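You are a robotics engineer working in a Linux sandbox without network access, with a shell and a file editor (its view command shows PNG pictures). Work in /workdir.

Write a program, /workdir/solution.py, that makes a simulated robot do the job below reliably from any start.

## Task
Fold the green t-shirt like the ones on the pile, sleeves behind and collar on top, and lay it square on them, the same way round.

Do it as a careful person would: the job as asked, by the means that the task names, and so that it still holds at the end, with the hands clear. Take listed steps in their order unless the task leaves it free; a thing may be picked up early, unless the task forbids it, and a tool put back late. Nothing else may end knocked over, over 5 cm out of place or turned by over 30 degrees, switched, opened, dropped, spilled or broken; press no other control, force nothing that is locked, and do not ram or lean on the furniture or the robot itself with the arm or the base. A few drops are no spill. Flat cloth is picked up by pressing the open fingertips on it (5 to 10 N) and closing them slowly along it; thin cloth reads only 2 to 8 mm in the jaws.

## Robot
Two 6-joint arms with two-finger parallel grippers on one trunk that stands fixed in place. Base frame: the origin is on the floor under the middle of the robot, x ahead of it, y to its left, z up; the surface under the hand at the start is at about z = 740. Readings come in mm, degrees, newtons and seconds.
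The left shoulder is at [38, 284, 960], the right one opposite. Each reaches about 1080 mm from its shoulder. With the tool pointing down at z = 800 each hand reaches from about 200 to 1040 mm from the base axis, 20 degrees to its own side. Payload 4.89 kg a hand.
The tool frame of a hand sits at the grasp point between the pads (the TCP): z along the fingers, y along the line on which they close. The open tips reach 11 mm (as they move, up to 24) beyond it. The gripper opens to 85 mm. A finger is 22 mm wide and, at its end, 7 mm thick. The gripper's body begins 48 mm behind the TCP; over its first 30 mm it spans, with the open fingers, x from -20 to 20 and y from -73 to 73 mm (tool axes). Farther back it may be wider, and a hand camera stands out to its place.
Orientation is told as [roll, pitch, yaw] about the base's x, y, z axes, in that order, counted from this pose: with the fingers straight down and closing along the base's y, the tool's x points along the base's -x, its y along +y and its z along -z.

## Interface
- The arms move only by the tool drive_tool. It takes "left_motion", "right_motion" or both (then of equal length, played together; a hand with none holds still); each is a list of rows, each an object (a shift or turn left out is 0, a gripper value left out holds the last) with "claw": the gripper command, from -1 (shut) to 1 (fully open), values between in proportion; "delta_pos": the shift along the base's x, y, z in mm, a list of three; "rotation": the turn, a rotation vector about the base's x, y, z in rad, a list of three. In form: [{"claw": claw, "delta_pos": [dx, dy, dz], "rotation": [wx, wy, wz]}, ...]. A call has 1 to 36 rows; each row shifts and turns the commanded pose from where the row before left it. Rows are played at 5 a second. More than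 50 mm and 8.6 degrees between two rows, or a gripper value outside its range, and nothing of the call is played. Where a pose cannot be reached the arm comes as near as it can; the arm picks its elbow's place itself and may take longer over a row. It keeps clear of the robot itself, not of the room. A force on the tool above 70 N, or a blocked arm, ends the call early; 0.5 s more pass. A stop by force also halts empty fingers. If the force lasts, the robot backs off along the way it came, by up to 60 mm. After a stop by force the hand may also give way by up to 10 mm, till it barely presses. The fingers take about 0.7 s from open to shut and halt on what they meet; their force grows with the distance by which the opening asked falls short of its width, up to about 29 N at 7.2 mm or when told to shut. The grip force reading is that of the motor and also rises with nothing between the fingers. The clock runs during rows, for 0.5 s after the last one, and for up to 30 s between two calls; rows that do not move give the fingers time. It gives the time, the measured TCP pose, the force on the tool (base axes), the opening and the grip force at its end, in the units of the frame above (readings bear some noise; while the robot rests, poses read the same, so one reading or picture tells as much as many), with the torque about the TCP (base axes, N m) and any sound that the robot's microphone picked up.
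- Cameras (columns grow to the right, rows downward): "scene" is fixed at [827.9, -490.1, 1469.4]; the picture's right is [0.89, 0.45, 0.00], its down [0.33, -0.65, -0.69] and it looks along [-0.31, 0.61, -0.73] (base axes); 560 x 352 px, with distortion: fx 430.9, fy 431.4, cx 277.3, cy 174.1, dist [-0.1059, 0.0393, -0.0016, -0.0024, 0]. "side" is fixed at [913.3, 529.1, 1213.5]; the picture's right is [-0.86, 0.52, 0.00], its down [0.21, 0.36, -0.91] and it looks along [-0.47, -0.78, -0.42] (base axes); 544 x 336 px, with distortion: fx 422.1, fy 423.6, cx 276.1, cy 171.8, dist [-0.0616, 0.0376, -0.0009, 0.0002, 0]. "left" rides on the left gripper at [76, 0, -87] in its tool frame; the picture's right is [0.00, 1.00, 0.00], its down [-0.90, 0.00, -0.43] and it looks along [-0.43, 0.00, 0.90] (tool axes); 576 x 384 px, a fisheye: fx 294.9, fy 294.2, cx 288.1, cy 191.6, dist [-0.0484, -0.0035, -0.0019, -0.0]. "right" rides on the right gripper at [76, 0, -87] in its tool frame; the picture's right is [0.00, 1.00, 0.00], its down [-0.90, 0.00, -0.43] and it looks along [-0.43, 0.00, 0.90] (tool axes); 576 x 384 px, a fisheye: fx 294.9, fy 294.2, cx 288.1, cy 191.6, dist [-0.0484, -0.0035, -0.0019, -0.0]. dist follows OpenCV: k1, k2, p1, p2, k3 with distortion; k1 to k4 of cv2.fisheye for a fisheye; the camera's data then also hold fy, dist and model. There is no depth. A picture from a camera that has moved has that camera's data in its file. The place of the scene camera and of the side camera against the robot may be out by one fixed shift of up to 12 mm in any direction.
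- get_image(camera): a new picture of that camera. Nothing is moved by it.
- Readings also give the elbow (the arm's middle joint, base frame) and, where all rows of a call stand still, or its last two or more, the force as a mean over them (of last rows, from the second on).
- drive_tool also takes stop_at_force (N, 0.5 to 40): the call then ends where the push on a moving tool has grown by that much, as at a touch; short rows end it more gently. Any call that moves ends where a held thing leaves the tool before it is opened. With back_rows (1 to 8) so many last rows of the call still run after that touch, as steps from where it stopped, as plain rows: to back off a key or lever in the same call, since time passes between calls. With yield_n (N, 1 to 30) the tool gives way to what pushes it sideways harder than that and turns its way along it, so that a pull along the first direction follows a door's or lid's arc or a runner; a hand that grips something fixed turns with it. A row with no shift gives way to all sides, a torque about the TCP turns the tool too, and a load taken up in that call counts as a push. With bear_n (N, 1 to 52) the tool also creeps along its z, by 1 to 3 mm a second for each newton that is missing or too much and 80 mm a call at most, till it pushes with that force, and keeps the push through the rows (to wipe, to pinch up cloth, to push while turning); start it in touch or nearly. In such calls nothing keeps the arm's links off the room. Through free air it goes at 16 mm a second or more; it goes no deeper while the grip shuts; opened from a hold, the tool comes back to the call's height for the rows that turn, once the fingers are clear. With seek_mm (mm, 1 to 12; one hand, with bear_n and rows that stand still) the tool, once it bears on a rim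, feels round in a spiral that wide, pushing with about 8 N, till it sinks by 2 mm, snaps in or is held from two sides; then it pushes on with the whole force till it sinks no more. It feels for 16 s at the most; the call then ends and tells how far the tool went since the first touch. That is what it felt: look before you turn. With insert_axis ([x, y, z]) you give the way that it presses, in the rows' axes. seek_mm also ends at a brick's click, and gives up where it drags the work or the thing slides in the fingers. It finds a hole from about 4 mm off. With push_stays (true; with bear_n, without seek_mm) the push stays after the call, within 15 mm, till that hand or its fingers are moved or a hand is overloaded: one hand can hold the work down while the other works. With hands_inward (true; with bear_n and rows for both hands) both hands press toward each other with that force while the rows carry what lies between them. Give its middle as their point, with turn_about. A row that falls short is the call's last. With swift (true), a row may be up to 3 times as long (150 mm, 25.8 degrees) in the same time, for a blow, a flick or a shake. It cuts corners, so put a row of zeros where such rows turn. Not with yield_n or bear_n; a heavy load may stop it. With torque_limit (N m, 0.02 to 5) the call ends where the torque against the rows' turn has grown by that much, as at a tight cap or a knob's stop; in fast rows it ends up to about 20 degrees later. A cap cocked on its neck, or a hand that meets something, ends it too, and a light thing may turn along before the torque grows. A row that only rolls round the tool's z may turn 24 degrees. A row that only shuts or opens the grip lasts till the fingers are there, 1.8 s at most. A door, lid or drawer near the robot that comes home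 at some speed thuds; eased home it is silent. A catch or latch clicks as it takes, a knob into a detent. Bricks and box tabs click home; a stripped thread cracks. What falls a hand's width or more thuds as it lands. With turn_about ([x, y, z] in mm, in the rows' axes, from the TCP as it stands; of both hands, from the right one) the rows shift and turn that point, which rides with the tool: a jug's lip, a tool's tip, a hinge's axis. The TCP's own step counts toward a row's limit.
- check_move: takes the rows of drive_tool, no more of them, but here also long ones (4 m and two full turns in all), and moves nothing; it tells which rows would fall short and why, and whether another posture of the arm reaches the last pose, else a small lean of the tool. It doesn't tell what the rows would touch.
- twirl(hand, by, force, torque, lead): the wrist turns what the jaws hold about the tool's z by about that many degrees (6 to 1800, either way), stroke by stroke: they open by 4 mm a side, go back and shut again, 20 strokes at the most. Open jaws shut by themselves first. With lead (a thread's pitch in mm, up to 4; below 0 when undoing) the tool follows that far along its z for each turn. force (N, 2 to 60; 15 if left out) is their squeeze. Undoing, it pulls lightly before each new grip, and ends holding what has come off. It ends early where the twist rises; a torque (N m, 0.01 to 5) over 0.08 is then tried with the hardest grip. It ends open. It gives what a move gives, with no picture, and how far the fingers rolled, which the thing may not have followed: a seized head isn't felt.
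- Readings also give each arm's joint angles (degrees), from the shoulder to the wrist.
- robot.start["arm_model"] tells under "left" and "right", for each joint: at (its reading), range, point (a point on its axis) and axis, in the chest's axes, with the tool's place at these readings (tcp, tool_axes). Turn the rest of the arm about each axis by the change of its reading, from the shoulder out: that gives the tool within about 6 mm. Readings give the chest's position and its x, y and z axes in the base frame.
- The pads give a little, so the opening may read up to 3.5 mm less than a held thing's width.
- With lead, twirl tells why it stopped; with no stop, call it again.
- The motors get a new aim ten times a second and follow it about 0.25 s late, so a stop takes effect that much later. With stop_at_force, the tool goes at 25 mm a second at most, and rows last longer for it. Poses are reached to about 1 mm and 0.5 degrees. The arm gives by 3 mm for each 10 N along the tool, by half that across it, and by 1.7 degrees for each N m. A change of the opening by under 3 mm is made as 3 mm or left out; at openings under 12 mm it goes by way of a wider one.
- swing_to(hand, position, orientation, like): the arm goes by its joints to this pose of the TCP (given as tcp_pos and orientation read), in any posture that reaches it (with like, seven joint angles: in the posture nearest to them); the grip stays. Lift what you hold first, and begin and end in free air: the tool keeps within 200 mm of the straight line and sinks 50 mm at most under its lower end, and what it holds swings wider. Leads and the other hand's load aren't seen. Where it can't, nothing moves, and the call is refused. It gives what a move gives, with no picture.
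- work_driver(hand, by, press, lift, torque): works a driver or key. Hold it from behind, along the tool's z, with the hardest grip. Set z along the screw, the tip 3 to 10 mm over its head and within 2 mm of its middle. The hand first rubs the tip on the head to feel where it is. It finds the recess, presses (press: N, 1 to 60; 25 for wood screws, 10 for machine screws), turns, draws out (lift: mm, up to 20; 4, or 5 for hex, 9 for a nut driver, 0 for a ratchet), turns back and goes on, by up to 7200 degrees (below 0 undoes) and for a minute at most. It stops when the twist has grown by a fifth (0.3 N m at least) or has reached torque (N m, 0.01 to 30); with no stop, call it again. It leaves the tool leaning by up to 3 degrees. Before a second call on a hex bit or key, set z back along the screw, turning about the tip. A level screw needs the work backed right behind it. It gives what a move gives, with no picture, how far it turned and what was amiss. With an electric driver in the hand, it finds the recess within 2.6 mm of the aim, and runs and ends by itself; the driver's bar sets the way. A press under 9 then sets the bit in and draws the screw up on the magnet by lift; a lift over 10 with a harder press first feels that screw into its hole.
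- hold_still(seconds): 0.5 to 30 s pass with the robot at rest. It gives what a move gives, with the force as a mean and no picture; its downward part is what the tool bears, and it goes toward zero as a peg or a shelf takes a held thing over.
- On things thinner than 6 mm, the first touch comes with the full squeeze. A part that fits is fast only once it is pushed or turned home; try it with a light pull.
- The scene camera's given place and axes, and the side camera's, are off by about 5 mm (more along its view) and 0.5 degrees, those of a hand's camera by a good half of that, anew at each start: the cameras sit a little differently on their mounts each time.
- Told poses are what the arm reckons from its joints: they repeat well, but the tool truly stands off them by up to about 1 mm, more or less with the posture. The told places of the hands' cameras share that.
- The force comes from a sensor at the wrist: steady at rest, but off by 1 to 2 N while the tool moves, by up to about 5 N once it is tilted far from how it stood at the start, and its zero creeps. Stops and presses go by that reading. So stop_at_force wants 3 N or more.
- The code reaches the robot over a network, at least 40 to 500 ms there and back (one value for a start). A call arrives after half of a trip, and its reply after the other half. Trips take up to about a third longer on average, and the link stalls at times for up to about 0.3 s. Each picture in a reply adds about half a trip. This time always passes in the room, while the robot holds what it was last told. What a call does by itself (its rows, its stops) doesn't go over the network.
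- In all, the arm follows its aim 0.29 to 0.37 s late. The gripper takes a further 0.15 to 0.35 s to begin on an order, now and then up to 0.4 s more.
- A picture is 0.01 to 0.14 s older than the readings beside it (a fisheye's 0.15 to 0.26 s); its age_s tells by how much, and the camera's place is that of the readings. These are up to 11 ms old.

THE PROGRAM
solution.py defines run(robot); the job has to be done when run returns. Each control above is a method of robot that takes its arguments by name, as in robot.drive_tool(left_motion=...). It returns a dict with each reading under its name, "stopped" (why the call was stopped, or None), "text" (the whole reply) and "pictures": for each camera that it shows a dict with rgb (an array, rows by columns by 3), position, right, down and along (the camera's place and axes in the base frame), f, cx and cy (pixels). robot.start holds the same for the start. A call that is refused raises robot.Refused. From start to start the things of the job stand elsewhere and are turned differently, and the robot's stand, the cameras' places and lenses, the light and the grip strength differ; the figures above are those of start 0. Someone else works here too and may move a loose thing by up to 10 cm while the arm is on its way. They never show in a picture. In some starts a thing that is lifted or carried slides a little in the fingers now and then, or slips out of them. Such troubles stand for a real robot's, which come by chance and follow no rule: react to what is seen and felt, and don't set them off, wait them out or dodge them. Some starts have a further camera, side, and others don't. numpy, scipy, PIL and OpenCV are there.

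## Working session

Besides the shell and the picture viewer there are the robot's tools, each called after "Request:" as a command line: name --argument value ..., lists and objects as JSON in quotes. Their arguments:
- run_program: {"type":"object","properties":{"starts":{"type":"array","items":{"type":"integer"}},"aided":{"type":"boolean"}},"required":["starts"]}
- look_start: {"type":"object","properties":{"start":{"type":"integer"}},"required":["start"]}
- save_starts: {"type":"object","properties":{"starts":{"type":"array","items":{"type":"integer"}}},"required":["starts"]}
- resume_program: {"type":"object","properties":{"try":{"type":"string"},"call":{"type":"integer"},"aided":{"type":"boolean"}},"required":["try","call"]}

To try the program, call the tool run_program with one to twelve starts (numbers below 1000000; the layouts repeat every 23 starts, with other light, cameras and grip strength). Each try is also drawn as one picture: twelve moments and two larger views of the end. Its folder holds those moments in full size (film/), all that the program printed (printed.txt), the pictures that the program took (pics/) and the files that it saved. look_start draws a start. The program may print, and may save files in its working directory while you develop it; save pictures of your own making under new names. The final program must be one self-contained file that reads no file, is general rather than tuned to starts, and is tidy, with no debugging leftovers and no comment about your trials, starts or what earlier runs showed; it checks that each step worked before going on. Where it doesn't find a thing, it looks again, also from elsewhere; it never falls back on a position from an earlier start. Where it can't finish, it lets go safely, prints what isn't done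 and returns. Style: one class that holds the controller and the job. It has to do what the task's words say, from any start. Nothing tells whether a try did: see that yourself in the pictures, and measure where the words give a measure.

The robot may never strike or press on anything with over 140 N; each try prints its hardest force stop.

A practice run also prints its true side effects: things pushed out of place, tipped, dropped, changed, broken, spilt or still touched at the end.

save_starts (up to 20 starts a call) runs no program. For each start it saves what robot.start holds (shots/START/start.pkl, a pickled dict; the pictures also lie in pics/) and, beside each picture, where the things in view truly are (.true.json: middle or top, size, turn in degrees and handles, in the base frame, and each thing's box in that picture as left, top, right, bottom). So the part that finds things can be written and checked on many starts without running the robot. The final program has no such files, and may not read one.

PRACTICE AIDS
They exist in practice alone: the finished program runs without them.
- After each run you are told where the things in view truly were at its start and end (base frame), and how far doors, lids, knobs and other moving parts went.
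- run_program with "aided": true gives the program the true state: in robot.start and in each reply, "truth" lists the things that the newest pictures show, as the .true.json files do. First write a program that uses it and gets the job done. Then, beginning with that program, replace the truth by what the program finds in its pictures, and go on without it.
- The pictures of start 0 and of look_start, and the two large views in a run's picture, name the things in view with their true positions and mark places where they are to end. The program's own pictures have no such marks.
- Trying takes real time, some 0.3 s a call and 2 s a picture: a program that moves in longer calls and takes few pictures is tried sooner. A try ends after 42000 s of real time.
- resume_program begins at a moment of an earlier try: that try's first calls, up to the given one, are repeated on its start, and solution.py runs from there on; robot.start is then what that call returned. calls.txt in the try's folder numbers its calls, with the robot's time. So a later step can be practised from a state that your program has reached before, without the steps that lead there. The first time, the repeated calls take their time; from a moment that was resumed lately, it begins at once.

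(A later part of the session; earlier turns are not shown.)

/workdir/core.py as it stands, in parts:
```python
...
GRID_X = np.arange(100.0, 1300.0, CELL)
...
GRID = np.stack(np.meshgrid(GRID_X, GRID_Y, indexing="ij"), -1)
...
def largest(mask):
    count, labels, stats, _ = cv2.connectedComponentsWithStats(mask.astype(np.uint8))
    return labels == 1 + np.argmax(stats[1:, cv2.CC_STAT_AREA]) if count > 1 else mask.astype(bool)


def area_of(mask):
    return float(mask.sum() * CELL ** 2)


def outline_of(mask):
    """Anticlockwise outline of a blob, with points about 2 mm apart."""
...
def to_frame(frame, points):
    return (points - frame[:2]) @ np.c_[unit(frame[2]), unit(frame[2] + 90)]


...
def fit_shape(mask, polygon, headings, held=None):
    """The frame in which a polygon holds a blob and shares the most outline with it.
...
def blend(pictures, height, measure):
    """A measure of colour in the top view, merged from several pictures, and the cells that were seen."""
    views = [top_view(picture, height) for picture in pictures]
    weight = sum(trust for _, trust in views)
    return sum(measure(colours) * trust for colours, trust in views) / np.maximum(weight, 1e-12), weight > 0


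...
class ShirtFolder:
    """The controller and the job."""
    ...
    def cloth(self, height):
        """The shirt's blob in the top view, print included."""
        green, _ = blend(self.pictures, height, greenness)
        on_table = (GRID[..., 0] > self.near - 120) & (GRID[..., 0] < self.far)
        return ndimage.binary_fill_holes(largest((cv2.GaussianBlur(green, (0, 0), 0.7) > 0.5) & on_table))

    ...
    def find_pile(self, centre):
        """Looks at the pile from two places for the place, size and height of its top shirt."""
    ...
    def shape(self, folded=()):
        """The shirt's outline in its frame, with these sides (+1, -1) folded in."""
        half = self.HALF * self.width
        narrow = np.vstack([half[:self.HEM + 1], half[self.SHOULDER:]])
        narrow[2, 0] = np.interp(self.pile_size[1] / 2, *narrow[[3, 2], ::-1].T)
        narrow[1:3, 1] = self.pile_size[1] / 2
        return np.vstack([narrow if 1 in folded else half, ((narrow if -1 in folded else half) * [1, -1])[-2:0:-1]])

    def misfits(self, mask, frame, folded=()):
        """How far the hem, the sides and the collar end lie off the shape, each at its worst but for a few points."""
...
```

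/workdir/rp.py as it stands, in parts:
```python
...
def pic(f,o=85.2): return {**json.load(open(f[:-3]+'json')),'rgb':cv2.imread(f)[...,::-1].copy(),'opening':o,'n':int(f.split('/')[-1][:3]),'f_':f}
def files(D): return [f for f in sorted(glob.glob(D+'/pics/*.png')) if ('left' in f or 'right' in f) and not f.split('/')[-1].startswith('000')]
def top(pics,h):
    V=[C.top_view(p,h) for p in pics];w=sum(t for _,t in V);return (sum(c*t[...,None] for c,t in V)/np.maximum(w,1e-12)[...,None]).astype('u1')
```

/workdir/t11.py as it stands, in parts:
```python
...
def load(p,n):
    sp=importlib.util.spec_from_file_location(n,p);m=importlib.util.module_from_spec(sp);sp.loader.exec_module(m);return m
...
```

```bash
cd /workdir && sed -n 800,1145p core.py
```

```text
        self.check_grips()
        span = np.linalg.norm(self.pose("left")[:2] - self.pose("right")[:2])
        slack, pull = self.tension(), 0.0
        while pull < 1.3 and span < (470 if line == 90 else 335) and in_reach(span + 15):
            span += 18 if pull > 0.4 or hem else 26
            self.carry(tracks(stops[:1], span), rest=2)
            pull = self.tension() - slack
        self.place = to_base(end, -200.0)
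        self.carry(tracks(stops[1:], span - np.clip(4 + 3 * pull, 11 * (pull < 1.3), 16)), step=42)
        self.let_go(HANDS)
        self.last_lay = end, hem

    def take_off(self, mask):
        """Takes the shirt off the pile by its top layer, near the collar's end."""
        top = mask & (self.off_pile(GRID) < 0)
        place = self.inside(top, to_base(self.pile, self.pile_size[0] / 2), min(34, depth_of(top).max()))
        self.drag_away(mask, [(place, self.pile[2] + turn) for turn in (90, 0)], 42.0, 12)
        self.find_pile(self.pile[:2])

    def drag_away(self, mask, grips, opening, thickness):
        """Takes the shirt with one hand by one of these grips, each a place and a closing heading,
        and draws it out on the free part of the table."""
        middle = GRID[mask].mean(0)
        plan = self.plan_grips([(10 * rank + 80 * (self.draw_end(hand)[1] < self.work_place()[1] + 150), {hand: (
            closing, [[*place, self.floor_at(place), 0, 0, 0], [*middle, TABLE + 260, 0, 0, 0]])})
            for rank, (place, closing) in enumerate(grips) for hand in HANDS])
        if plan is None:
            raise RuntimeError("the shirt is out of reach")
        self.pinch(plan, {hand: middle - track[0][:2] for hand, track in plan.items()}, opening, thickness)
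        self.stage, self.place = self.FLAT, middle
        self.move({hand: track[1:] for hand, track in plan.items()}, step=32)
        self.check_grips()
        self.draw_out(*plan)

    def draw_end(self, hand):
        """Where a line across the free part of the table ends, as far as a hand can follow it."""
        end = np.array([max(self.near + 220, 560), self.work_place()[1] + 190, 90])
        while end[1] > 0 and self.lean_for({hand: [*end[:2], TABLE + 12, 0, 0, 0]})[0] > 45:
            end[1] -= 20
        return end

    def draw_out(self, hand):
        """Lays what hangs from one hand out in a line across the free part of the table."""
        here, end = self.pose(hand), self.draw_end(hand)
        stops = [(0.8 * here[:2] + 0.2 * to_base(end, -400.0), 530)] + [
            (to_base(end, -0.9 * run), z + 0.1 * run) for run, z in self.LAY[:-2] + self.LAY[-1:]]
        self.stage, self.last_lay, self.place = self.FLAT, None, to_base(end, -200.0)
        self.carry({hand: [[*place, TABLE + z, here[3] / 2, 0, 0] for place, z in stops]})
        self.let_go([hand])

    def put_down(self):
        """After a setback: lays down what is still held and frees the hands."""
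        self.gripping = [hand for hand in HANDS if self.holds(hand)]
        poses = {hand: self.pose(hand) for hand in self.gripping}
        floor = max((self.floor_at(pose[:2]) for pose in poses.values()), default=TABLE)
        height = min((pose[2] - floor for pose in poses.values()), default=0)
        if height > 110 and len(poses) == 1:
            self.travel({hand: self.parked(hand) for hand in HANDS if hand not in poses})
            self.draw_out(*poses)
        elif poses:
            if height > 30:
                self.carry({hand: [pose - [0, 0, height - 30, 0, 0, 0]] for hand, pose in poses.items()})
            self.let_go(list(poses))

    # ---- Folding

    def recognise(self, mask):
        """The frame of a shirt that lies smooth, collar near, and which of its sides are folded in."""
        for count in range(min(self.stage, self.STRIP), self.HEAP, -1):
            folded = (1, -1)[:count]
            frame = fit_shape(mask, self.shape(folded), range(168, 193, 3))
            limits = np.array([30, 18, 22]) + count * np.array([5, 3, 1])
            if (self.misfits(mask, frame, folded) < limits).all() and abs(frame[2] - 180) < 15:
                return frame, folded
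        return None, None

    def turn_over(self, folds, way, lean, drop, opening, height, apart=0.0):
        """Pinches places and lays each over a crease, in the direction of a unit vector.
        A fold is a place and a point on its crease. Tells whether they could be reached."""
        grips = []
        for place, crease in folds:
            held = place + way * opening / 2
            arm = (crease - held) @ way
            outward = place - np.mean([place for place, _ in folds], axis=0)
            held = held + apart * outward / max(np.linalg.norm(outward), 1)
            track = [[*place, TABLE, 0, 0, 0]]
            for part, rise in ((0.25, 0.45), (0.8, 0.8), (1.3, 0.65), (1.75, 0.3)):
                track.append([*(held + way * arm * part), TABLE + max(rise * arm, 4) + drop * part / 2, 0, *(way * lean * part / 2)])
            track.append([*(held + way * (2 * arm - 8)), TABLE + drop, 0, *(way * lean)])
            grips.append((heading(way), track))
        plan = self.plan_grips([(0, dict(zip(order, grips))) for order in itertools.permutations(HANDS, len(grips))])
        if plan is None:
            return False
        self.pinch(plan, {hand: way for hand in plan}, opening, height)
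        self.lift_along(plan, 5, 32)
        self.let_go(list(plan))
        return True

    def through_collar(self, mask, frame):
        """The frame turned about the hem's middle so that it runs through the middle of the collar."""
        points = points_along(self.shape())
        points = points[(points[:, 0] > 1.25 * self.width) & (np.abs(points[:, 1]) < 0.3 * self.width)]
        depth, turns = depth_of(mask), np.arange(-3.5, 3.6, 0.25)
        errors = [sample(depth, to_base(frame + [0, 0, turn], *points.T)).std() for turn in turns]
        return frame + [0, 0, turns[np.argmin(errors)]]

    def fold_side(self, mask, frame, side):
        """Folds one side with its sleeve onto the shirt's back. The crease lies a little inside the pile's width,
        since a fold bulges."""
        line = to_frame(frame, outline_of(mask))
        hem = np.median(line[(np.abs(line[:, 1] - side * 90) < 30) & (line[:, 0] < 100), 0])
        edge = line[(np.abs(line[:, 0] - hem - 33) < 12) & (line[:, 1] * side > 0)]
        sleeve = line[line[:, 0] > 0.95 * self.width]
        reach = (sleeve[:, 1] * side).max()
        outer = sleeve[sleeve[:, 1] * side > reach - 25].mean(0)
        half = self.pile_size[1] / 2
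        cuff = self.inside(mask, to_base(frame, outer[0], outer[1] - side * 8), 16)
        corner = to_base(frame, hem + 28.0, np.median(edge[:, 1]) - side * 16)
        folds = [(cuff, to_base(frame, 0.0, side * (half - 7))), (corner, to_base(frame, 0.0, side * (half - 10)))]
        manner = {"way": -side * unit(frame[2] + 90), "lean": 40.0, "drop": 16.0, "opening": 26.0, "height": 4.0}
        if not (self.turn_over(folds, **manner) or all(self.turn_over([fold], **manner) for fold in folds)):
            raise RuntimeError("the fold is out of reach")

    def loose_end(self, mask, frame):
        """A fold that takes in the worst of what sticks out beside the creases, and its direction; or None."""
        line = to_frame(frame, outline_of(mask))
        middle = np.mean([np.median(line[side * line[:, 1] > 50, 1]) for side in (1, -1)])
        beyond = np.abs(line[:, 1] - middle) - self.pile_size[1] / 2
        if beyond.max() < 10:
            return None
        along, across = line[np.argmax(beyond)]
        side = np.sign(across)
        along = np.clip(along, line[:, 0].min() + 16, line[:, 0].max() - 16)
        place = to_base(frame, along, across - side * 5)
        crease = to_base(frame, along, middle + side * (self.pile_size[1] / 2 - 24 + 0.2 * beyond.max()))
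        return [(place, crease)], -side * unit(frame[2] + 90)

    def fold_half(self, mask, frame):
        """Folds the hem's half onto the collar's."""
        line = to_frame(frame, outline_of(mask))
        crease = to_base(frame, line[:, 0].max() - self.pile_size[0] - 5)
        end = line[line[:, 0] < line[:, 0].min() + 90]
        across = [side * (np.percentile(side * end[:, 1], 85) - 22) for side in (1, -1)]
        corners = to_base(frame, np.array([end[np.abs(end[:, 1] - at) < 8, 0].min() for at in across]), np.array(across))
        way = unit(frame[2])
        if not any(self.turn_over([(corner + inset * way, crease) for corner in corners], way,
                                  lean=45.0, drop=26.0, opening=32.0, height=8.0, apart=-3.0) for inset in (13, 28, 45)):
            self.stage = self.HEAP
            raise RuntimeError("the fold is out of reach")
        self.place = crease + unit(frame[2]) * self.pile_size[0] / 2

    # ---- Stacking

    def slide_pile(self, side, distance, leans):
        """Pushes the pile along its axes by its lowest shirt, with the right hand's open fingertips.
        The side is the heading of the push in the pile's frame. The hand leans back by the first lean that it can."""
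        way = unit(self.pile[2] + side)
        touch = self.pile[:2] - way * (self.pile_size[side // 90 % 2] / 2 + 16)
        for lean, yaw in itertools.product(leans, sorted(wrap(self.pile[2] + side + np.array([0, 180])), key=abs)):
            before, after = (np.array([*(touch + way * (run + 0.2 * lean)), TABLE - 5 + 0.07 * lean, yaw, *(-way * lean)])
                             for run in (-28, distance))
            if self.usable("right", [before, after, before + [0, 0, 110, 0, 0, 0]])[2].all():
                self.travel({"left": self.parked("left"), "right": self.above("right", before, 110)})
                self.move({"right": [before + [0, 0, 25, 0, 0, 0]]})
                self.move({"right": [before, after]}, step=14, rest=1)
                clear = after - [*(30 * way), 0, 0, 0, 0]
                self.move({"right": [clear, self.above("right", clear, 110)]}, step=30)
                self.pile[:2] += distance * way
                return
        raise RuntimeError("the pile is out of reach")

    def bring_pile_in_reach(self):
        """Finds the pile anew, and slides it a little toward the left hand if that cannot reach across it."""
        def in_reach(shift, lean):
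            corner = to_base(self.pile, self.pile_size[0] / 2 + 16, self.pile_size[1] / 2 - 15) + shift
            return arm_balls("left", [*corner, self.pile_top + 230, self.pile[2] - 90, *(lean * unit(135))])[2] > 0

        def will_do(runs):
            shift = to_base(self.pile, -runs[0], runs[1]) - self.pile[:2]
            corners = corners_of(self.pile, self.pile_size) + shift
            return in_reach(shift, 50) and corners[:, 0].min() > self.near + 20 and corners[:, 1].max() < self.place[1] - 125

        slides = sorted(itertools.product([0, *range(30, 220, 10)], repeat=2), key=lambda runs: sum(runs) + 40 * all(runs))
        for _ in range(4):
            self.find_pile(self.pile[:2])
            if in_reach(0, 62):
                return
            if self.pile_home is None:
                self.pile_home = self.pile[:2].copy()
            for side, distance in zip((180, 90), next(filter(will_do, slides), ())):
                if distance:
                    self.slide_pile(side, distance, [0])
        raise RuntimeError("the pile is out of reach")

    def restore_pile(self):
        """Slides the pile back to where it stood, if it was moved."""
        if self.pile_home is None:
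            return
        for extra in range(5, 30, 5):
            self.look_at_pile(self.pile[:2])
            measure = greenness if self.stage == self.STACKED else redness
            self.pile[:2] = GRID[hull_of(largest(blend(self.pictures, self.pile_top + 10, measure)[0] > 0.5))].mean(0)
            missing = to_frame(self.pile, self.pile_home)
            if np.abs(missing).max() < 20:
                return
            self.slide_pile(90 * (round(heading(missing) / 90) % 4), np.abs(missing).max() + extra, [28, 22, 16, 8, 0])
        raise RuntimeError("the pile is not back in its place")

    def lay_on_pile(self, frame, size):
        """Hangs the folded shirt from the corners of its fold and lays it on the pile, collar end first.
        One that lies collar near is turned face up by this. The pinch is wide and leans back, to take all layers."""
        opening, inset, lean, top = 56.0, 5.0, 12.0, self.pile_top
        bite = inset + opening / 2
        length, fold, turn = size[0] - bite, -size[0] / 2, wrap(self.pile[2] - frame[2], 180)
        grips = {}
        for hand in HANDS:
            across = SIDE[hand] * (size[1] / 2 - 23)
            now = across * np.sign(unit(frame[2])[0])
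            place = to_base(frame, fold + inset, now)
            track = [[*place, self.floor_at(place), 0, *(-lean * unit(frame[2]))],
                     [*to_base(frame, fold + bite + 30, now), self.floor_at(frame[:2]) + 90, 0, 0, 0],
                     [*to_base(frame, fold + bite + 110, now), top + length + 50, 0, 0, 0]]
            for run, z in ((length + 15, length + 35), (length + 15, length - 10), (0.7 * length, 0.55 * length),
                           (0.35 * length, 0.25 * length), (15, 20), (0, 14)):
                track.append([*to_base(self.pile, fold + bite - 5 + run, across), top + z, turn, 0, 0])
            grips[hand] = frame[2], track
        plan = self.plan_grips([(0, grips)])
        if plan is None:
            raise RuntimeError("the pile is out of reach")
        self.pinch(plan, {hand: unit(frame[2]) for hand in plan}, opening, 16, least=2.2)
        self.lift_along(plan, 1, 26)
        self.move({hand: track[2:4] for hand, track in plan.items()}, step=26, rest=3)
        self.check_grips()
        self.stage, self.place = self.STACKED, self.pile[:2].copy()
        self.move({hand: track[4:] for hand, track in plan.items()}, step=26, rest=1)
        self.let_go(HANDS, 32.0)

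    def faults(self, mask, height):
        """The frame and size of the shirt on the pile, and how far it is from neat in several ways, each as a part
        of what may be. Laying it anew can mend the first five."""
        frame, size = box_of(hull_of(mask), self.pile[2])
        line = to_frame(frame, outline_of(mask))
        sides = line[np.abs(line[:, 0]) < 0.35 * size[0], 1]
        size[1] = np.median(sides[sides > 0]) - np.median(sides[sides < 0])
        wanted = self.pile_size + 8
        corners = to_frame(self.pile, corners_of(frame, size))
        edges = np.array([corners[:2, 0].mean(), -corners[2:, 0].mean(), corners[::3, 1].mean(), -corners[1:3, 1].mean()])
        red = (blend(self.pictures, self.pile_top - 10, redness)[0] > 0.5) & (depth_of(mask) > -150)
        red = cv2.morphologyEx(red.astype(np.uint8), cv2.MORPH_OPEN, np.ones((3, 3))) > 0
        shown = GRID[self.print_on(mask, height + 12)]
        return frame, size, {
            "its edges are off the pile's": np.abs(edges - np.repeat(wanted, 2) / 2).max() / 25,
            "it lies askew": abs(frame[2] - self.pile[2]) / 10,
            "it juts out over the pile": (np.abs(to_frame(self.pile, outline_of(mask))) - wanted / 2).max() / 25,
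            "its size is off": np.abs(size - wanted).max() / 25,
            "it is not square": (1 - area_of(mask) / size.prod()) / 0.2,
            "a corner is missing": -sample(depth_of(mask), corners_of(frame, size)).min() / 45,
            "something sticks out": (np.abs(line) - size / 2).max() / 15,
            "its front is not in the middle on top": abs(to_frame(frame, shown)[:, 1].mean()) / 25 if len(shown) > 200 else 2.0,
            "the pile has shifted": (np.abs(to_frame(self.pile, GRID[red])) - wanted / 2).max(initial=0) / 20}

    def check_stack(self):
        """Looks at the shirt on the pile, and lays it anew or takes it off if it is not neat and there is time.
        Gives what is wrong with it if it is to stay, else None."""
        height = self.pile_top + 14
        self.look_at_pile(self.pile[:2])
        mask = self.cloth(height)
        if area_of(mask & (self.off_pile(GRID) < 0)) < 1e4:
            self.stage = self.FLAT
            self.find_pile(self.pile[:2])
            return None
        frame, size, faults = self.faults(mask, height)
        wrong = [fault for fault, part in faults.items() if part > (0.85 if self.state["t"] < self.LAST_POLISH else 1.0)]
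        if not wrong or self.state["t"] > self.LAST_REDO:
            return wrong
        self.note("on the pile, but " + " and ".join(wrong))
        self.touch_ups += 1
        if self.touch_ups == 1 and set(wrong) <= set(list(faults)[:5]) and np.abs(size - self.pile_size).max() < 35:
            self.lay_on_pile(frame, np.maximum(size, self.pile_size * [1, 0]))
        else:
            self.take_off(mask)
        return None

    # ---- The job

    def advance(self):
        """Looks at the shirt on the table and takes the step that it needs next."""
        if self.stage == self.PACKET:
            self.bring_pile_in_reach()
        mask = self.find_shirt()
        if self.stage == self.PACKET:
            frame, size = box_of(hull_of(mask), 180.0)
            if np.abs(size - self.pile_size).max() < 35 and abs(frame[2] - 180) < 20:
                self.note("laying it on the pile")
                self.touch_ups = 0
                self.lay_on_pile(frame, size)
                return
        face_up = self.stage != self.HEAP and area_of(self.print_on(mask, TABLE + 3)) > 1000
        frame, folded = (None, None) if face_up else self.recognise(mask)
        loose = self.loose_end(mask, frame) if folded == (1, -1) else None
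        if frame is None or (loose and self.touch_ups > 2):
            self.note("spreading the shirt")
            self.spread(mask, face_up)
        elif loose:
            self.note("tucking in")
            self.stage, self.touch_ups = self.STRIP, self.touch_ups + 1
            self.turn_over(*loose, lean=40.0, drop=20.0, opening=22.0, height=6.0)
        else:
            self.stage = len(folded) + 1
            self.note(f"fold {self.stage} of 3")
            if self.stage == self.PACKET:
                self.fold_half(mask, frame)
            else:
                self.fold_side(mask, frame if folded else self.through_collar(mask, frame), -1 if folded else 1)

    def attempt(self, step):
        """Takes a step. If it fails, puts down what is held, or at last just lets go. Tells whether it worked."""
        for action in (step, self.put_down, self.put_down, lambda: self.let_go(HANDS, 40.0)):
            try:
                action()
                return action is step
            except (RuntimeError, self.robot.Refused, ValueError, IndexError, TypeError, cv2.error) as setback:
                self.note(f"setback: {setback}")
        return False

    def step(self):
        if self.place is None:
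            self.survey()
        elif self.stage == self.STACKED:
            self.wrong = self.check_stack()
        else:
            self.advance()

    def run(self):
        failures = 0
        while self.wrong is None and failures < 6 and self.state["t"] < self.LAST_STEP:
            failures = 0 if self.attempt(self.step) else failures + 1
        restored = self.attempt(self.restore_pile) or self.attempt(self.restore_pile)
        self.attempt(lambda: self.travel({hand: self.parked(hand) for hand in HANDS}))
        undone = ["the shirt is not folded and on the pile"] if self.wrong is None else self.wrong
        undone += [] if restored else ["the pile is not back in its place"]
        self.note("not done: " + "; ".join(undone) if undone else "done: the shirt lies folded on the pile")


def run(robot):
    ShirtFolder(robot).run()
```

```bash
cd /workdir && cat t14.py && echo ------- && cat t15.py && echo ------- && cat rp.py && echo ------ && cat t16.py && echo ----- && cat view.py && echo ---- && cat tmp/stands.json | head -c 3000
```

```text
from rp import *
import sys
ST=json.load(open('tmp/stands.json'))
for D in sorted(glob.glob('runs/01[1-9]*')):
    s=int(D.split('start')[1]);f=C.ShirtFolder(R);f.pictures=[pic(x) for x in files(D)[:4]];f.find_table();T=ST[str(s%23)]
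    print(f"{s}:{f.near-T['near']:.0f},{f.far-T['near']:.0f},{f.left_edge-T['left']:.0f}",end='  ',flush=True)
-------
from rp import *
import pickle,os
ST=json.load(open('tmp/stands.json'));os.makedirs('tmp/sv',exist_ok=True)
from scipy import ndimage
def step(ax,fn): return lambda c: ndimage.gaussian_filter1d(fn(c),2.0,axis=ax,order=1)*5
lr=lambda c:np.log(c[...,0]+15);ch=lambda c:(c[...,0]-c[...,2])/(c[...,0]+c[...,2]+30)
for D in sorted(glob.glob('runs/01[0-9]*')+glob.glob('runs/009*')):
    s=int(D.split('start')[1]);P=[pic(x) for x in files(D)[:4]];T=ST[str(s%23)];V=[C.top_view(p,740) for p in P];w=np.maximum(sum(t for _,t in V),1e-12)
    B=lambda m:sum(m(c)*t for c,t in V)/w
    cols=(C.GRID_Y>T['pile'][1])&(C.GRID_Y<T['heap'][1]+100)
    pr=np.median(B(step(0,lr))[:,cols],1);k=pr.argmax();near=C.GRID_X[k];n2=np.delete(pr,range(max(k-12,0),k+12)).max()
    rows=(C.GRID_X>near+20)&(C.GRID_X<near+400);o=[]
    for m in(step(1,lr),step(1,lambda c:lr(c)+2*ch(c))):
        pl=-np.median(B(m)[rows],0)*(C.GRID_Y>T['heap'][1]);j=pl.argmax();o+=[f"{C.GRID_Y[j]-T['left']:.0f}({pl[j]:.2f}/{np.delete(pl,range(j-12,min(j+12,len(pl)))).max():.2f})"]
    pf=-np.median(B(step(0,ch))[:,cols],1)*(C.GRID_X>near+450);i=pf.argmax()
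    print(f"{s}: n {near-T['near']:.0f}({pr[k]:.1f}/{n2:.1f}) l {o[0]} {o[1]} f {C.GRID_X[i]-near:.0f}({pf[i]:.2f}/{np.delete(pf,range(i-12,min(i+12,len(pf)))).max():.2f})",end=' | ',flush=True)
-------
import glob,json,cv2,numpy as np,core as C
class R: start={'t':0}
def pic(f,o=85.2): return {**json.load(open(f[:-3]+'json')),'rgb':cv2.imread(f)[...,::-1].copy(),'opening':o,'n':int(f.split('/')[-1][:3]),'f_':f}
def files(D): return [f for f in sorted(glob.glob(D+'/pics/*.png')) if ('left' in f or 'right' in f) and not f.split('/')[-1].startswith('000')]
def top(pics,h):
    V=[C.top_view(p,h) for p in pics];w=sum(t for _,t in V);return (sum(c*t[...,None] for c,t in V)/np.maximum(w,1e-12)[...,None]).astype('u1')
------
from rp import *
import sys,pickle
# t16.py run_dir... : replay the looks at the shirt: what recognise/pick_grips see. Saves tmp/lk/START_NN.npz
import os;os.makedirs('tmp/lk',exist_ok=True);ST=json.load(open('tmp/stands.json'))
for D in sys.argv[1:]:
    s=int(D.split('start')[1]);T=ST[str(s%23)];fs=files(D);k=0;f=C.ShirtFolder(R);f.near,f.far,f.left_edge=T['near'],T['near']+695,T['left'];f.width=1.39*219;f.pile_size=np.array([219,177.]);f.pile=np.r_[T['pile'],T['yaw']]
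    for a,b in zip(fs[4:],fs[5:]):
        if not('left' in a and 'right' in b): continue
        P=[pic(a),pic(b)]
        if P[1]['n']-P[0]['n']>1 or min(p['position'][2] for p in P)<1150: continue
        f.pictures=P;m=f.cloth(743);k+=1;pr=C.area_of(f.print_on(m,743));g=C.fit_shape(m,f.shape(),range(168,193,3))
        np.savez_compressed(f'tmp/lk/{s}_{k:02d}.npz',im=top(P,743),mask=m,pts=C.to_base(g,*f.shape().T) if abs(g[2]-180)<15 else np.zeros((0,2)),truth='{}',pr=pr,table=[f.near,f.far,f.left_edge],pile=np.r_[f.pile,219,177,785])
        print(s,k,'area',int(C.area_of(m)/1e3),'print',int(pr),'fit',g.round().astype(int),'mis',f.misfits(m,g).round().astype(int))
-----
import sys,json,numpy as np,cv2
# view.py out cols size half files...
out,cols,size,half=sys.argv[1],int(sys.argv[2]),int(sys.argv[3]),int(sys.argv[4]);ims=[]
for f in sys.argv[5:]:
    d=np.load(f);m=d['mask'];im=d['im'][...,::-1].copy();r,c=np.nonzero(m);cr,cc=(r.min()+r.max())/2,(c.min()+c.max())/2
    k=size/half # px per cell
    M=np.array([[-k,0,size/2+k*cc],[0,-k,size/2+k*cr]]);o=cv2.warpAffine(im,M,(size,size),flags=cv2.INTER_CUBIC)
    g=np.median(im[m],0).max();o=cv2.convertScaleAbs(o,alpha=min(2.2,165/g))
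    px=lambda p:tuple(int(v) for v in M@[(p[1]+900)/2,(p[0]-100)/2,1])
    T=json.loads(str(d['truth'])).get('green t-shirt')
    if T:
        for p,col in zip(T['own_corners']+[T['neck']],[(0,0,255),(255,0,255),(255,0,0),(255,255,0),(0,0,0)]): cv2.circle(o,px(p),3,col,1)
    for p in d['pts']: cv2.drawMarker(o,px(p),(0,255,255),0,7,1)
    cv2.putText(o,f.split('/')[-2].replace('_start','.')+' '+f.split('/')[-1][:-4],(3,12),0,.42,(255,0,0),1);ims.append(o)
while len(ims)%cols: ims.append(np.zeros_like(ims[0]))
cv2.imwrite(out,np.vstack([np.hstack(ims[i:i+cols]) for i in range(0,len(ims),cols)]),[1,90])
----
{"0": {"near": 452, "left": 388, "pile": [620.0, -420.0], "yaw": 7.0, "heap": [764.0, -17.0]}, "1": {"near": 400, "left": 392, "pile": [582.0, -309.0], "yaw": -14.0, "heap": [687.0, -9.0]}, "2": {"near": 448, "left": 300, "pile": [764.0, -506.0], "yaw": -15.0, "heap": [771.0, -96.0]}, "3": {"near": 496, "left": 684, "pile": [804.0, -118.0], "yaw": 7.0, "heap": [758.0, 242.0]}, "4": {"near": 200, "left": 488, "pile": [490.0, -348.0], "yaw": -6.0, "heap": [498.0, 144.0]}, "5": {"near": 496, "left": 396, "pile": [750.0, -385.0], "yaw": -12.0, "heap": [801.0, -78.0]}, "6": {"near": 496, "left": 332, "pile": [808.0, -502.0], "yaw": 26.0, "heap": [737.0, -37.0]}, "7": {"near": 516, "left": 412, "pile": [722.0, -378.0], "yaw": -11.0, "heap": [780.0, -71.0]}, "8": {"near": 500, "left": 448, "pile": [790.0, -412.0], "yaw": 13.0, "heap": [707.0, 47.0]}, "9": {"near": 448, "left": 436, "pile": [775.0, -289.0], "yaw": 30.0, "heap": [761.0, 63.0]}, "10": {"near": 440, "left": 444, "pile": [642.0, -418.0], "yaw": 9.0, "heap": [747.0, 74.0]}, "11": {"near": 220, "left": 488, "pile": [373.0, -338.0], "yaw": -13.0, "heap": [512.0, 104.0]}, "12": {"near": 500, "left": 436, "pile": [822.0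, -339.0], "yaw": -26.0, "heap": [823.0, -26.0]}, "13": {"near": 396, "left": 352, "pile": [721.0, -354.0], "yaw": -25.0, "heap": [746.0, -29.0]}, "14": {"near": 256, "left": 360, "pile": [473.0, -546.0], "yaw": 23.0, "heap": [499.0, -75.0]}, "15": {"near": 260, "left": 344, "pile": [488.0, -490.0], "yaw": -27.0, "heap": [535.0, -119.0]}, "16": {"near": 396, "left": 384, "pile": [613.0, -367.0], "yaw": -17.0, "heap": [744.0, -60.0]}, "17": {"near": 312, "left": 384, "pile": [494.0, -376.0], "yaw": 25.0, "heap": [615.0, -71.0]}, "18": {"near": 200, "left": 380, "pile": [531.0, -366.0], "yaw": 3.0, "heap": [506.0, -83.0]}, "19": {"near": 400, "left": 436, "pile": [730.0, -425.0], "yaw": 3.0, "heap": [720.0, 63.0]}, "20": {"near": 304, "left": 788, "pile": [590.0, 20.0], "yaw": 15.0, "heap": [583.0, 400.0]}, "21": {"near": 216, "left": 388, "pile": [547.0, -320.0], "yaw": 6.0, "heap": [517.0, -80.0]}, "22": {"near": 204, "left": 384, "pile": [483.0, -488.0], "yaw": -31.0, "heap": [481.0, -69.0]}}
```

```bash
cd /workdir && for s in 260 255 269 273; do echo "== $s"; cat runs/016_start$s/printed.txt | head -60; done; ls runs/016_start260/pics | tail -30; ls tmp/lk | head -80
```

```text
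== 260
13 s: spreading the shirt
60 s: spreading the shirt
92 s: fold 1 of 3
112 s: fold 2 of 3
131 s: fold 3 of 3
159 s: laying it on the pile
159 s: setback: the pile is out of reach
176 s: laying it on the pile
176 s: setback: the pile is out of reach
193 s: laying it on the pile
193 s: setback: the pile is out of reach
210 s: laying it on the pile
210 s: setback: the pile is out of reach
230 s: laying it on the pile
230 s: setback: the pile is out of reach
249 s: laying it on the pile
249 s: setback: the pile is out of reach
261 s: not done: the shirt is not folded and on the pile
== 255
15 s: spreading the shirt
49 s: spreading the shirt
82 s: spreading the shirt
120 s: spreading the shirt
156 s: spreading the shirt
193 s: spreading the shirt
225 s: spreading the shirt
264 s: spreading the shirt
300 s: spreading the shirt
340 s: spreading the shirt
378 s: spreading the shirt
414 s: spreading the shirt
452 s: spreading the shirt
489 s: spreading the shirt
525 s: spreading the shirt
562 s: spreading the shirt
600 s: spreading the shirt
637 s: spreading the shirt
684 s: spreading the shirt
718 s: spreading the shirt
761 s: spreading the shirt
795 s: spreading the shirt
837 s: spreading the shirt
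869 s: spreading the shirt
900 s: fold 1 of 3
920 s: fold 2 of 3
940 s: fold 3 of 3
992 s: laying it on the pile
1074 s: done: the shirt lies folded on the pile
== 269
16 s: spreading the shirt
52 s: spreading the shirt
86 s: spreading the shirt
120 s: spreading the shirt
158 s: spreading the shirt
191 s: fold 1 of 3
210 s: fold 2 of 3
229 s: tucking in
247 s: tucking in
264 s: fold 3 of 3
292 s: laying it on the pile
337 s: on the pile, but it juts out over the pile and something sticks out and its front is not in the middle on top
367 s: spreading the shirt
403 s: spreading the shirt
437 s: spreading the shirt
473 s: spreading the shirt
512 s: spreading the shirt
543 s: spreading the shirt
576 s: spreading the shirt
612 s: spreading the shirt
647 s: spreading the shirt
680 s: spreading the shirt
713 s: spreading the shirt
753 s: spreading the shirt
786 s: fold 1 of 3
807 s: fold 2 of 3
827 s: fold 3 of 3
855 s: laying it on the pile
898 s: done: the shirt lies folded on the pile
== 273
16 s: spreading the shirt
56 s: setback: a hand did not get where it was sent
60 s: setback: a hand did not get where it was sent
64 s: spreading the shirt
101 s: fold 1 of 3
126 s: fold 2 of 3
150 s: fold 3 of 3
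170 s: setback: a hand did not get where it was sent
185 s: laying it on the pile
227 s: done: the shirt lies folded on the pile
114_right.json
114_right.png
116_left.json
116_left.png
117_right.json
117_right.png
120_right.json
120_right.png
122_right.json
122_right.png
124_left.json
124_left.png
125_right.json
125_right.png
128_right.json
128_right.png
130_right.json
130_right.png
132_left.json
132_left.png
133_right.json
133_right.png
136_right.json
136_right.png
138_right.json
138_right.png
140_left.json
140_left.png
141_right.json
141_right.png
255_01.npz
255_02.npz
255_03.npz
255_04.npz
255_05.npz
255_06.npz
255_07.npz
255_08.npz
255_09.npz
255_10.npz
255_11.npz
255_12.npz
255_13.npz
255_14.npz
255_15.npz
255_16.npz
255_17.npz
255_18.npz
255_19.npz
255_20.npz
255_21.npz
255_22.npz
255_23.npz
255_24.npz
255_25.npz
255_26.npz
255_27.npz
269_01.npz
269_02.npz
269_03.npz
269_04.npz
269_05.npz
269_06.npz
269_07.npz
269_08.npz
269_09.npz
269_10.npz
269_11.npz
269_12.npz
269_13.npz
269_14.npz
269_15.npz
269_16.npz
269_17.npz
269_18.npz
269_19.npz
269_20.npz
269_21.npz
269_22.npz
269_23.npz
269_24.npz
269_25.npz
269_26.npz
269_27.npz
```

```bash
cd /workdir && cat > t17.py <<'E'
from rp import *
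from scipy import ndimage
import multiprocessing as mp
ST=json.load(open('tmp/stands.json'))
lr=lambda c:np.log(c[...,0]+15);ch=lambda c:(c[...,0]-c[...,2])/(c[...,0]+c[...,2]+30)
def go(D):
    s=int(D.split('start')[1]);P=[pic(x) for x in files(D)[:4]];T=ST[str(s%23)]
    def steps(m,ax): return C.blend(P,740,lambda c:ndimage.gaussian_filter1d(m(c),2.0,ax,order=1)*5)[0]
    pile,shirt=(C.GRID[C.largest(C.blend(P,768,m)[0]>0.5)].mean(0) for m in (C.redness,C.greenness))
    cols=(C.GRID_Y>pile[1])&(C.GRID_Y<shirt[1]+100)
    def pick(pr,ax):
        k=pr.argmax();return ax[k],pr[k],np.delete(pr,range(max(k-12,0),min(k+12,len(pr)))).max()
    far,a,b=pick(-np.median(steps(ch,0)[:,cols],1)*(C.GRID_X>max(pile[0],shirt[0])+100),C.GRID_X)
    near,c,d=pick(np.median(steps(lr,0)[:,cols],1)*(C.GRID_X>far-800)*(C.GRID_X<min(pile[0],shirt[0])-60),C.GRID_X)
    rows=(C.GRID_X>near+20)&(C.GRID_X<near+400)
    left,e,f=pick(-np.median(steps(lr,1)[rows],0)*(C.GRID_Y>shirt[1]),C.GRID_Y)
    return s,near-T['near'],far-T['near'],left-T['left'],a,b,c,d,e,f,np.linalg.norm(pile-T['pile']),np.linalg.norm(shirt-T['heap'])
if __name__=='__main__':
    A=np.array(mp.Pool(4).map(go,sorted(glob.glob('runs/01[0-9]*')+glob.glob('runs/009*'))))
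    np.set_printoptions(precision=2,suppress=True,linewidth=200)
    print(len(A));print(A.min(0));print(np.median(A,0));print(A.max(0))
    for i,j in((4,5),(6,7),(8,9)):
        o=np.argsort(A[:,i]/A[:,j])[:4];print(A[o][:,[0,i,j]].tolist())
E
nproc; time python3 t17.py
```

```text
2
77
[ 71.   -18.   670.   -26.     0.08   0.     0.47   0.     0.62   0.01   1.87   3.73]
[178.     0.   688.     0.     0.11   0.01   0.7    0.07   1.1    0.03   6.5   11.7 ]
[274.    14.   704.     8.     0.16   0.03   1.31   0.66   1.68   0.15  15.09  27.16]
[[273.0, 0.11013271287083626, 0.025169686719474657], [212.0, 0.10153061896562578, 0.020957884122456968], [170.0, 0.09911447763442993, 0.020276311982980008], [219.0, 0.10204539448022842, 0.020358761211697416]]
[[245.0, 0.687647829928336, 0.6127660572528839], [165.0, 0.6922006895417498, 0.41304178535938263], [84.0, 0.9090669475715917, 0.49975132942199707], [156.0, 0.7046673873815968, 0.3720628619194031]]
[[160.0, 1.0071047175309047, 0.1544956252393594], [241.0, 0.8342895236035796, 0.1223995230998126], [149.0, 1.0429108504473374, 0.11343459375536216], [144.0, 0.8371714050470173, 0.09044525679560173]]
real	0m58.505s
user	1m42.530s
sys	0m8.290s
```

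```bash
cd /workdir && cat > t18.py <<'E'
from rp import *
from scipy import ndimage
import sys
ST=json.load(open('tmp/stands.json'))
lr=lambda c:np.log(c[...,0]+15);ch=lambda c:(c[...,0]-c[...,2])/(c[...,0]+c[...,2]+30)
ims=[]
for s in (245,165,84,156,261):
    D=glob.glob(f'runs/0*_start{s}')[-1];P=[pic(x) for x in files(D)[:4]];T=ST[str(s%23)]
    def steps(m,ax): return C.blend(P,740,lambda c:ndimage.gaussian_filter1d(m(c),2.0,ax,order=1)*5)[0]
    cols=(C.GRID_Y>T['pile'][1])&(C.GRID_Y<T['heap'][1]+100)
    pr=np.median(steps(lr,0)[:,cols],1);pc=np.median(steps(ch,0)[:,cols],1)
    pk=[k for k in range(1,len(pr)-1) if pr[k]>0.2 and pr[k]>=pr[k-1] and pr[k]>pr[k+1]]
    print(s,T['near'],[(C.GRID_X[k]-T['near'],round(pr[k],2),round(pc[k],2)) for k in pk])
    ims.append(cv2.resize(top(P,740)[::-1,::-1,::-1],None,fx=.5,fy=.5))
cv2.imwrite('tmp/a.jpg',np.vstack([np.hstack(ims[:2]),np.hstack([ims[2],ims[4]])]))
E
python3 t18.py; python3 - <<'E'
import numpy as np,cv2
d=np.load('/workdir/tmp/lk/255_03.npz');m=d['mask'];im=d['im'][...,::-1].copy()
r,c=np.nonzero(m);sl=np.s_[r.min()-25:r.max()+25,c.min()-25:c.max()+25]
big=cv2.resize(im,None,fx=3,fy=3,interpolation=cv2.INTER_CUBIC)
cs,_=cv2.findContours(cv2.resize(m.astype('u1'),None,fx=3,fy=3,interpolation=cv2.INTER_NEAREST),0,1);cv2.drawContours(big,cs,-1,(0,0,255),1)
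p=d['pts'];cv2.polylines(big,[np.int32(np.c_[(p[:,1]+900)/2,(p[:,0]-100)/2]*3+1)],True,(255,0,0),1)
cv2.imwrite('/workdir/tmp/b.jpg',big[3*(r.min()-25):3*(r.max()+25),3*(c.min()-25):3*(c.max()+25)][::-1,::-1])
E
```

```text
245 260 [(np.float64(-88.0), np.float64(0.61), np.float64(0.01)), (np.float64(-10.0), np.float64(0.69), np.float64(0.09))]
165 200 [(np.float64(-36.0), np.float64(0.42), np.float64(0.0)), (np.float64(4.0), np.float64(0.69), np.float64(0.07))]
84 260 [(np.float64(-92.0), np.float64(0.51), np.float64(0.01)), (np.float64(-10.0), np.float64(0.91), np.float64(0.12))]
156 200 [(np.float64(-42.0), np.float64(0.38), np.float64(-0.02)), (np.float64(-2.0), np.float64(0.71), np.float64(0.11)), (np.float64(2.0), np.float64(0.7), np.float64(0.06)), (np.float64(6.0), np.float64(0.62), np.float64(0.05))]
261 500 [(np.float64(-2.0), np.float64(0.69), np.float64(0.05))]
```

View /workdir/tmp/a.jpg

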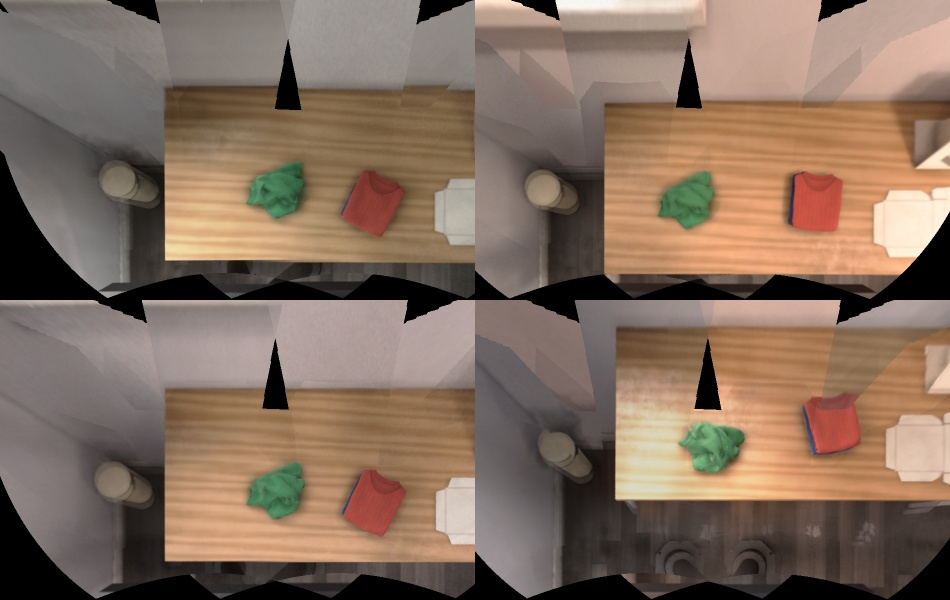

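View /workdir/tmp/b.jpg

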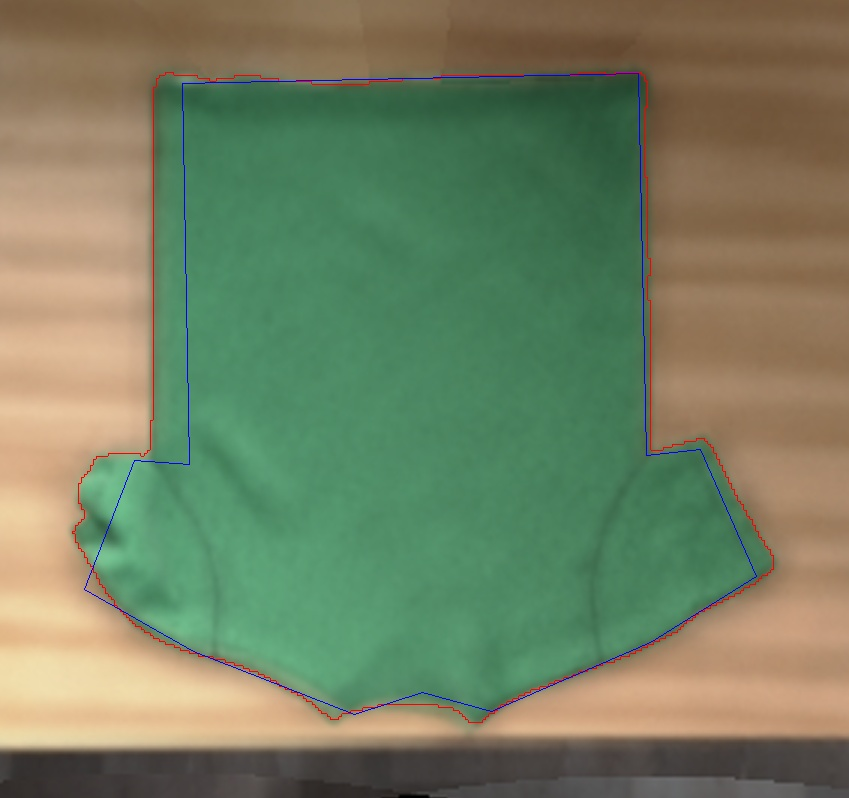

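```bash
cd /workdir && cat > t19.py <<'E'
from rp import *
import multiprocessing as mp,re
ST=json.load(open('tmp/stands.json'))
def go(D):
    s=int(D.split('start')[1]);T=ST[str(s%23)];fs=files(D);f=C.ShirtFolder(R);f.near,f.far,f.left_edge=T['near'],T['near']+695,T['left'];f.width=1.39*219;f.pile_size=np.array([219,177.]);f.pile=np.r_[T['pile'],T['yaw']]
    # pile size
    P=[pic(x) for x in fs[4:6]];f.pictures=P;f.look_at_pile=lambda c:None
    try: f.find_pile(np.array(T['pile']));ps=f.pile_size.round(),round(f.pile_top)
    except Exception as e: ps=str(e)
    out=[]
    for a,b in zip(fs[4:],fs[5:]):
        if not('left' in a and 'right' in b): continue
        P=[pic(a),pic(b)]
        if P[1]['n']-P[0]['n']>1 or min(p['position'][2] for p in P)<1200: continue
        f.pictures=P;m=f.cloth(743)
        if C.area_of(m)<1.15e5: continue
        g=C.fit_shape(m,f.shape(),range(168,193,3))
        if abs(g[2]-180)>15 or f.misfits(m,g).max()>30: continue
        o=[]
        for Q in ([P[0]],[P[1]],P):
            f.pictures=Q;line=C.to_frame(g,C.outline_of(f.cloth(743)));sd=line[(line[:,0]>40)&(line[:,0]<200),1]
            o.append((round(np.median(sd[sd>0])),round(np.median(sd[sd<0])),round(np.median(sd[sd>0])-np.median(sd[sd<0]))))
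        line=C.to_frame(g,C.outline_of(m));mid=line[np.abs(line[:,1])<25,0]
        return s,s%23,ps,o,round(np.median(mid[mid>200])-np.median(mid[mid<200]))
    return s,s%23,ps
if __name__=='__main__':
    for r in sorted(mp.Pool(2).map(go,sorted(glob.glob('runs/01[4-9]*'))),key=lambda r:r[1]): print(*r)
E
time python3 t19.py; cat runs/016_start255/pics/0{0,1}*_left.json | head -c 1500
```

```text
230 0 (array([217., 175.]), 778) [(154, -165, 319), (156, -160, 316), (156, -164, 320)] 416
231 1 (array([219., 176.]), 786) [(162, -160, 322), (155, -165, 320), (156, -160, 316)] 424
209 2 (array([218., 178.]), 788) [(159, -161, 320), (155, -163, 318), (155, -161, 316)] 420
255 2 (array([219., 178.]), 781) [(149, -173, 323), (156, -163, 319), (156, -173, 329)] 416
210 3 (array([218., 176.]), 785) [(160, -129, 289), (153, -143, 296), (154, -130, 284)] 432
233 3 (array([218., 176.]), 786) [(153, -159, 312), (156, -157, 313), (155, -159, 314)] 422
256 3 (array([219., 177.]), 780) [(158, -154, 311), (153, -154, 307), (154, -154, 308)] 428
234 4 (array([219., 177.]), 783) [(158, -157, 315), (156, -160, 316), (156, -158, 314)] 415
212 5 (array([219., 177.]), 786) [(159, -159, 318), (159, -161, 320), (159, -159, 318)] 419
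258 5 (array([218., 176.]), 781) [(161, -158, 320), (156, -165, 321), (156, -158, 315)] 422
213 6 (array([219., 177.]), 784) [(154, -155, 309), (152, -153, 306), (153, -155, 307)] 418
259 6 (array([219., 176.]), 782) [(156, -164, 320), (156, -164, 320), (156, -164, 320)] 416
214 7 (array([219., 178.]), 782) [(154, -150, 304), (152, -156, 308), (152, -152, 304)] 404
260 7 (array([221., 179.]), 781) [(159, -160, 319), (156, -157, 313), (156, -160, 316)] 422
215 8 (array([219., 176.]), 781) [(159, -160, 319), (155, -160, 315), (156, -160, 316)] 425
261 8 (array([219., 177.]), 785)
239 9 (array([219., 178.]), 786) [(158, -158, 316), (156, -160, 316), (156, -158, 314)] 424
240 10 (array([218., 176.]), 790) [(153, -163, 317), (157, -160, 317), (157, -163, 320)] 414
241 11 (array([220., 178.]), 783) [(159, -158, 317), (157, -159, 316), (158, -158, 315)] 411
219 12 (array([221., 178.]), 787) [(160, -159, 320), (159, -162, 320), (159, -159, 319)] 414
265 12 (array([220., 179.]), 780) [(156, -164, 321), (155, -160, 315), (155, -164, 319)] 416
220 13 (array([220., 177.]), 788) [(156, -161, 317), (156, -163, 319), (156, -162, 318)] 422
266 13 (array([219., 178.]), 781) [(160, -158, 319), (156, -162, 318), (156, -158, 315)] 424
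244 14 (array([219., 176.]), 781) [(161, -157, 318), (156, -156, 312), (156, -157, 313)] 420
245 15 (array([220., 178.]), 783) [(159, -162, 321), (155, -162, 317), (155, -162, 317)] 424
223 16 (array([219., 178.]), 786) [(154, -168, 322), (156, -164, 320), (156, -166, 322)] 422
269 16 (array([220., 179.]), 779) [(142, -150, 292), (134, -154, 288), (135, -152, 287)] 406
247 17 (array([219., 176.]), 783) [(160, -155, 316), (154, -162, 316), (154, -156, 310)] 418
248 18 (array([218., 176.]), 781) [(155, -152, 308), (153, -156, 309), (153, -153, 306)] 406
226 19 (array([219., 177.]), 782) [(163, -160, 323), (159, -156, 315), (160, -159, 319)] 417
272 19 (array([219., 177.]), 788) [(155, -165, 321), (157, -165, 322), (157, -165, 322)] 425
227 20 (array([219., 176.]), 793) [(156, -153, 309), (150, -162, 312), (151, -154, 304)] 430
273 20 (array([218., 175.]), 792) [(157, -158, 315), (157, -162, 319), (157, -158, 315)] 428
228 21 (array([218., 176.]), 784) [(156, -168, 324), (156, -162, 318), (156, -168, 324)] 422
274 21 (array([218., 177.]), 780) [(156, -166, 322), (158, -161, 319), (157, -164, 321)] 418
252 22 (array([220., 179.]), 769) [(162, -160, 322), (157, -154, 311), (157, -160, 317)] 412
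{"position": [473.8, 109.0, 1113.5], "right": [0.0003, 1.0, -0.0004], "down": [0.9021, -0.0001, 0.4314], "along": [0.4314, -0.0005, -0.9021], "f": 294.9, "cx": 288.1, "cy": 191.6, "fy": 294.2, "dist": [-0.0484, -0.0035, -0.0019, -0.0], "model": "fisheye", "age_s": 0.215}{"position": [423.2, 151.6, 1261.2], "right": [0.0002, 1.0, -0.0008], "down": [0.9623, 0.0, 0.2723], "along": [0.2723, -0.0008, -0.9622], "f": 294.9, "cx": 288.1, "cy": 191.6, "fy": 294.2, "dist": [-0.0484, -0.0035, -0.0019, -0.0], "model": "fisheye", "age_s": 0.223}{"position": [383.0, 151.7, 1232.1], "right": [0.0011, 1.0, -0.0003], "down": [0.7951, -0.0007, 0.6064], "along": [0.6064, -0.001, -0.7951], "f": 294.9, "cx": 288.1, "cy": 191.6, "fy": 294.2, "dist": [-0.0484, -0.0035, -0.0019, -0.0], "model": "fisheye", "age_s": 0.206}{"position": [642.6, 34.0, 1180.0], "right": [-0.0061, 1.0, 0.0014], "down": [0.9032, 0.0049, 0.4291], "along": [0.4291, 0.0038, -0.9032], "f": 294.9, "cx": 288.1, "cy": 191.6, "fy": 294.2, "dist": [-0.0484, -0.0035, -0.0019, -0.0], "model": "fisheye", "age_s": 0.2}{"position": [670.4, 79.8, 934.8], "right": [0.7886, 0.6149, 0.0009], "down": [0.556, -0.7138, 0.4261], "along": [0.2626, -0.3355, -0.9047], "f": 294.9, "cx": 288.1, "cy": 191.6, "fy": 294.2, "dist": [-0.0484, -0.0035, -0.0019, -0.0], "model": "fisheye", "age_s": 0.217}
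real	0m28.650s
user	0m46.214s
sys	0m6.078s
```

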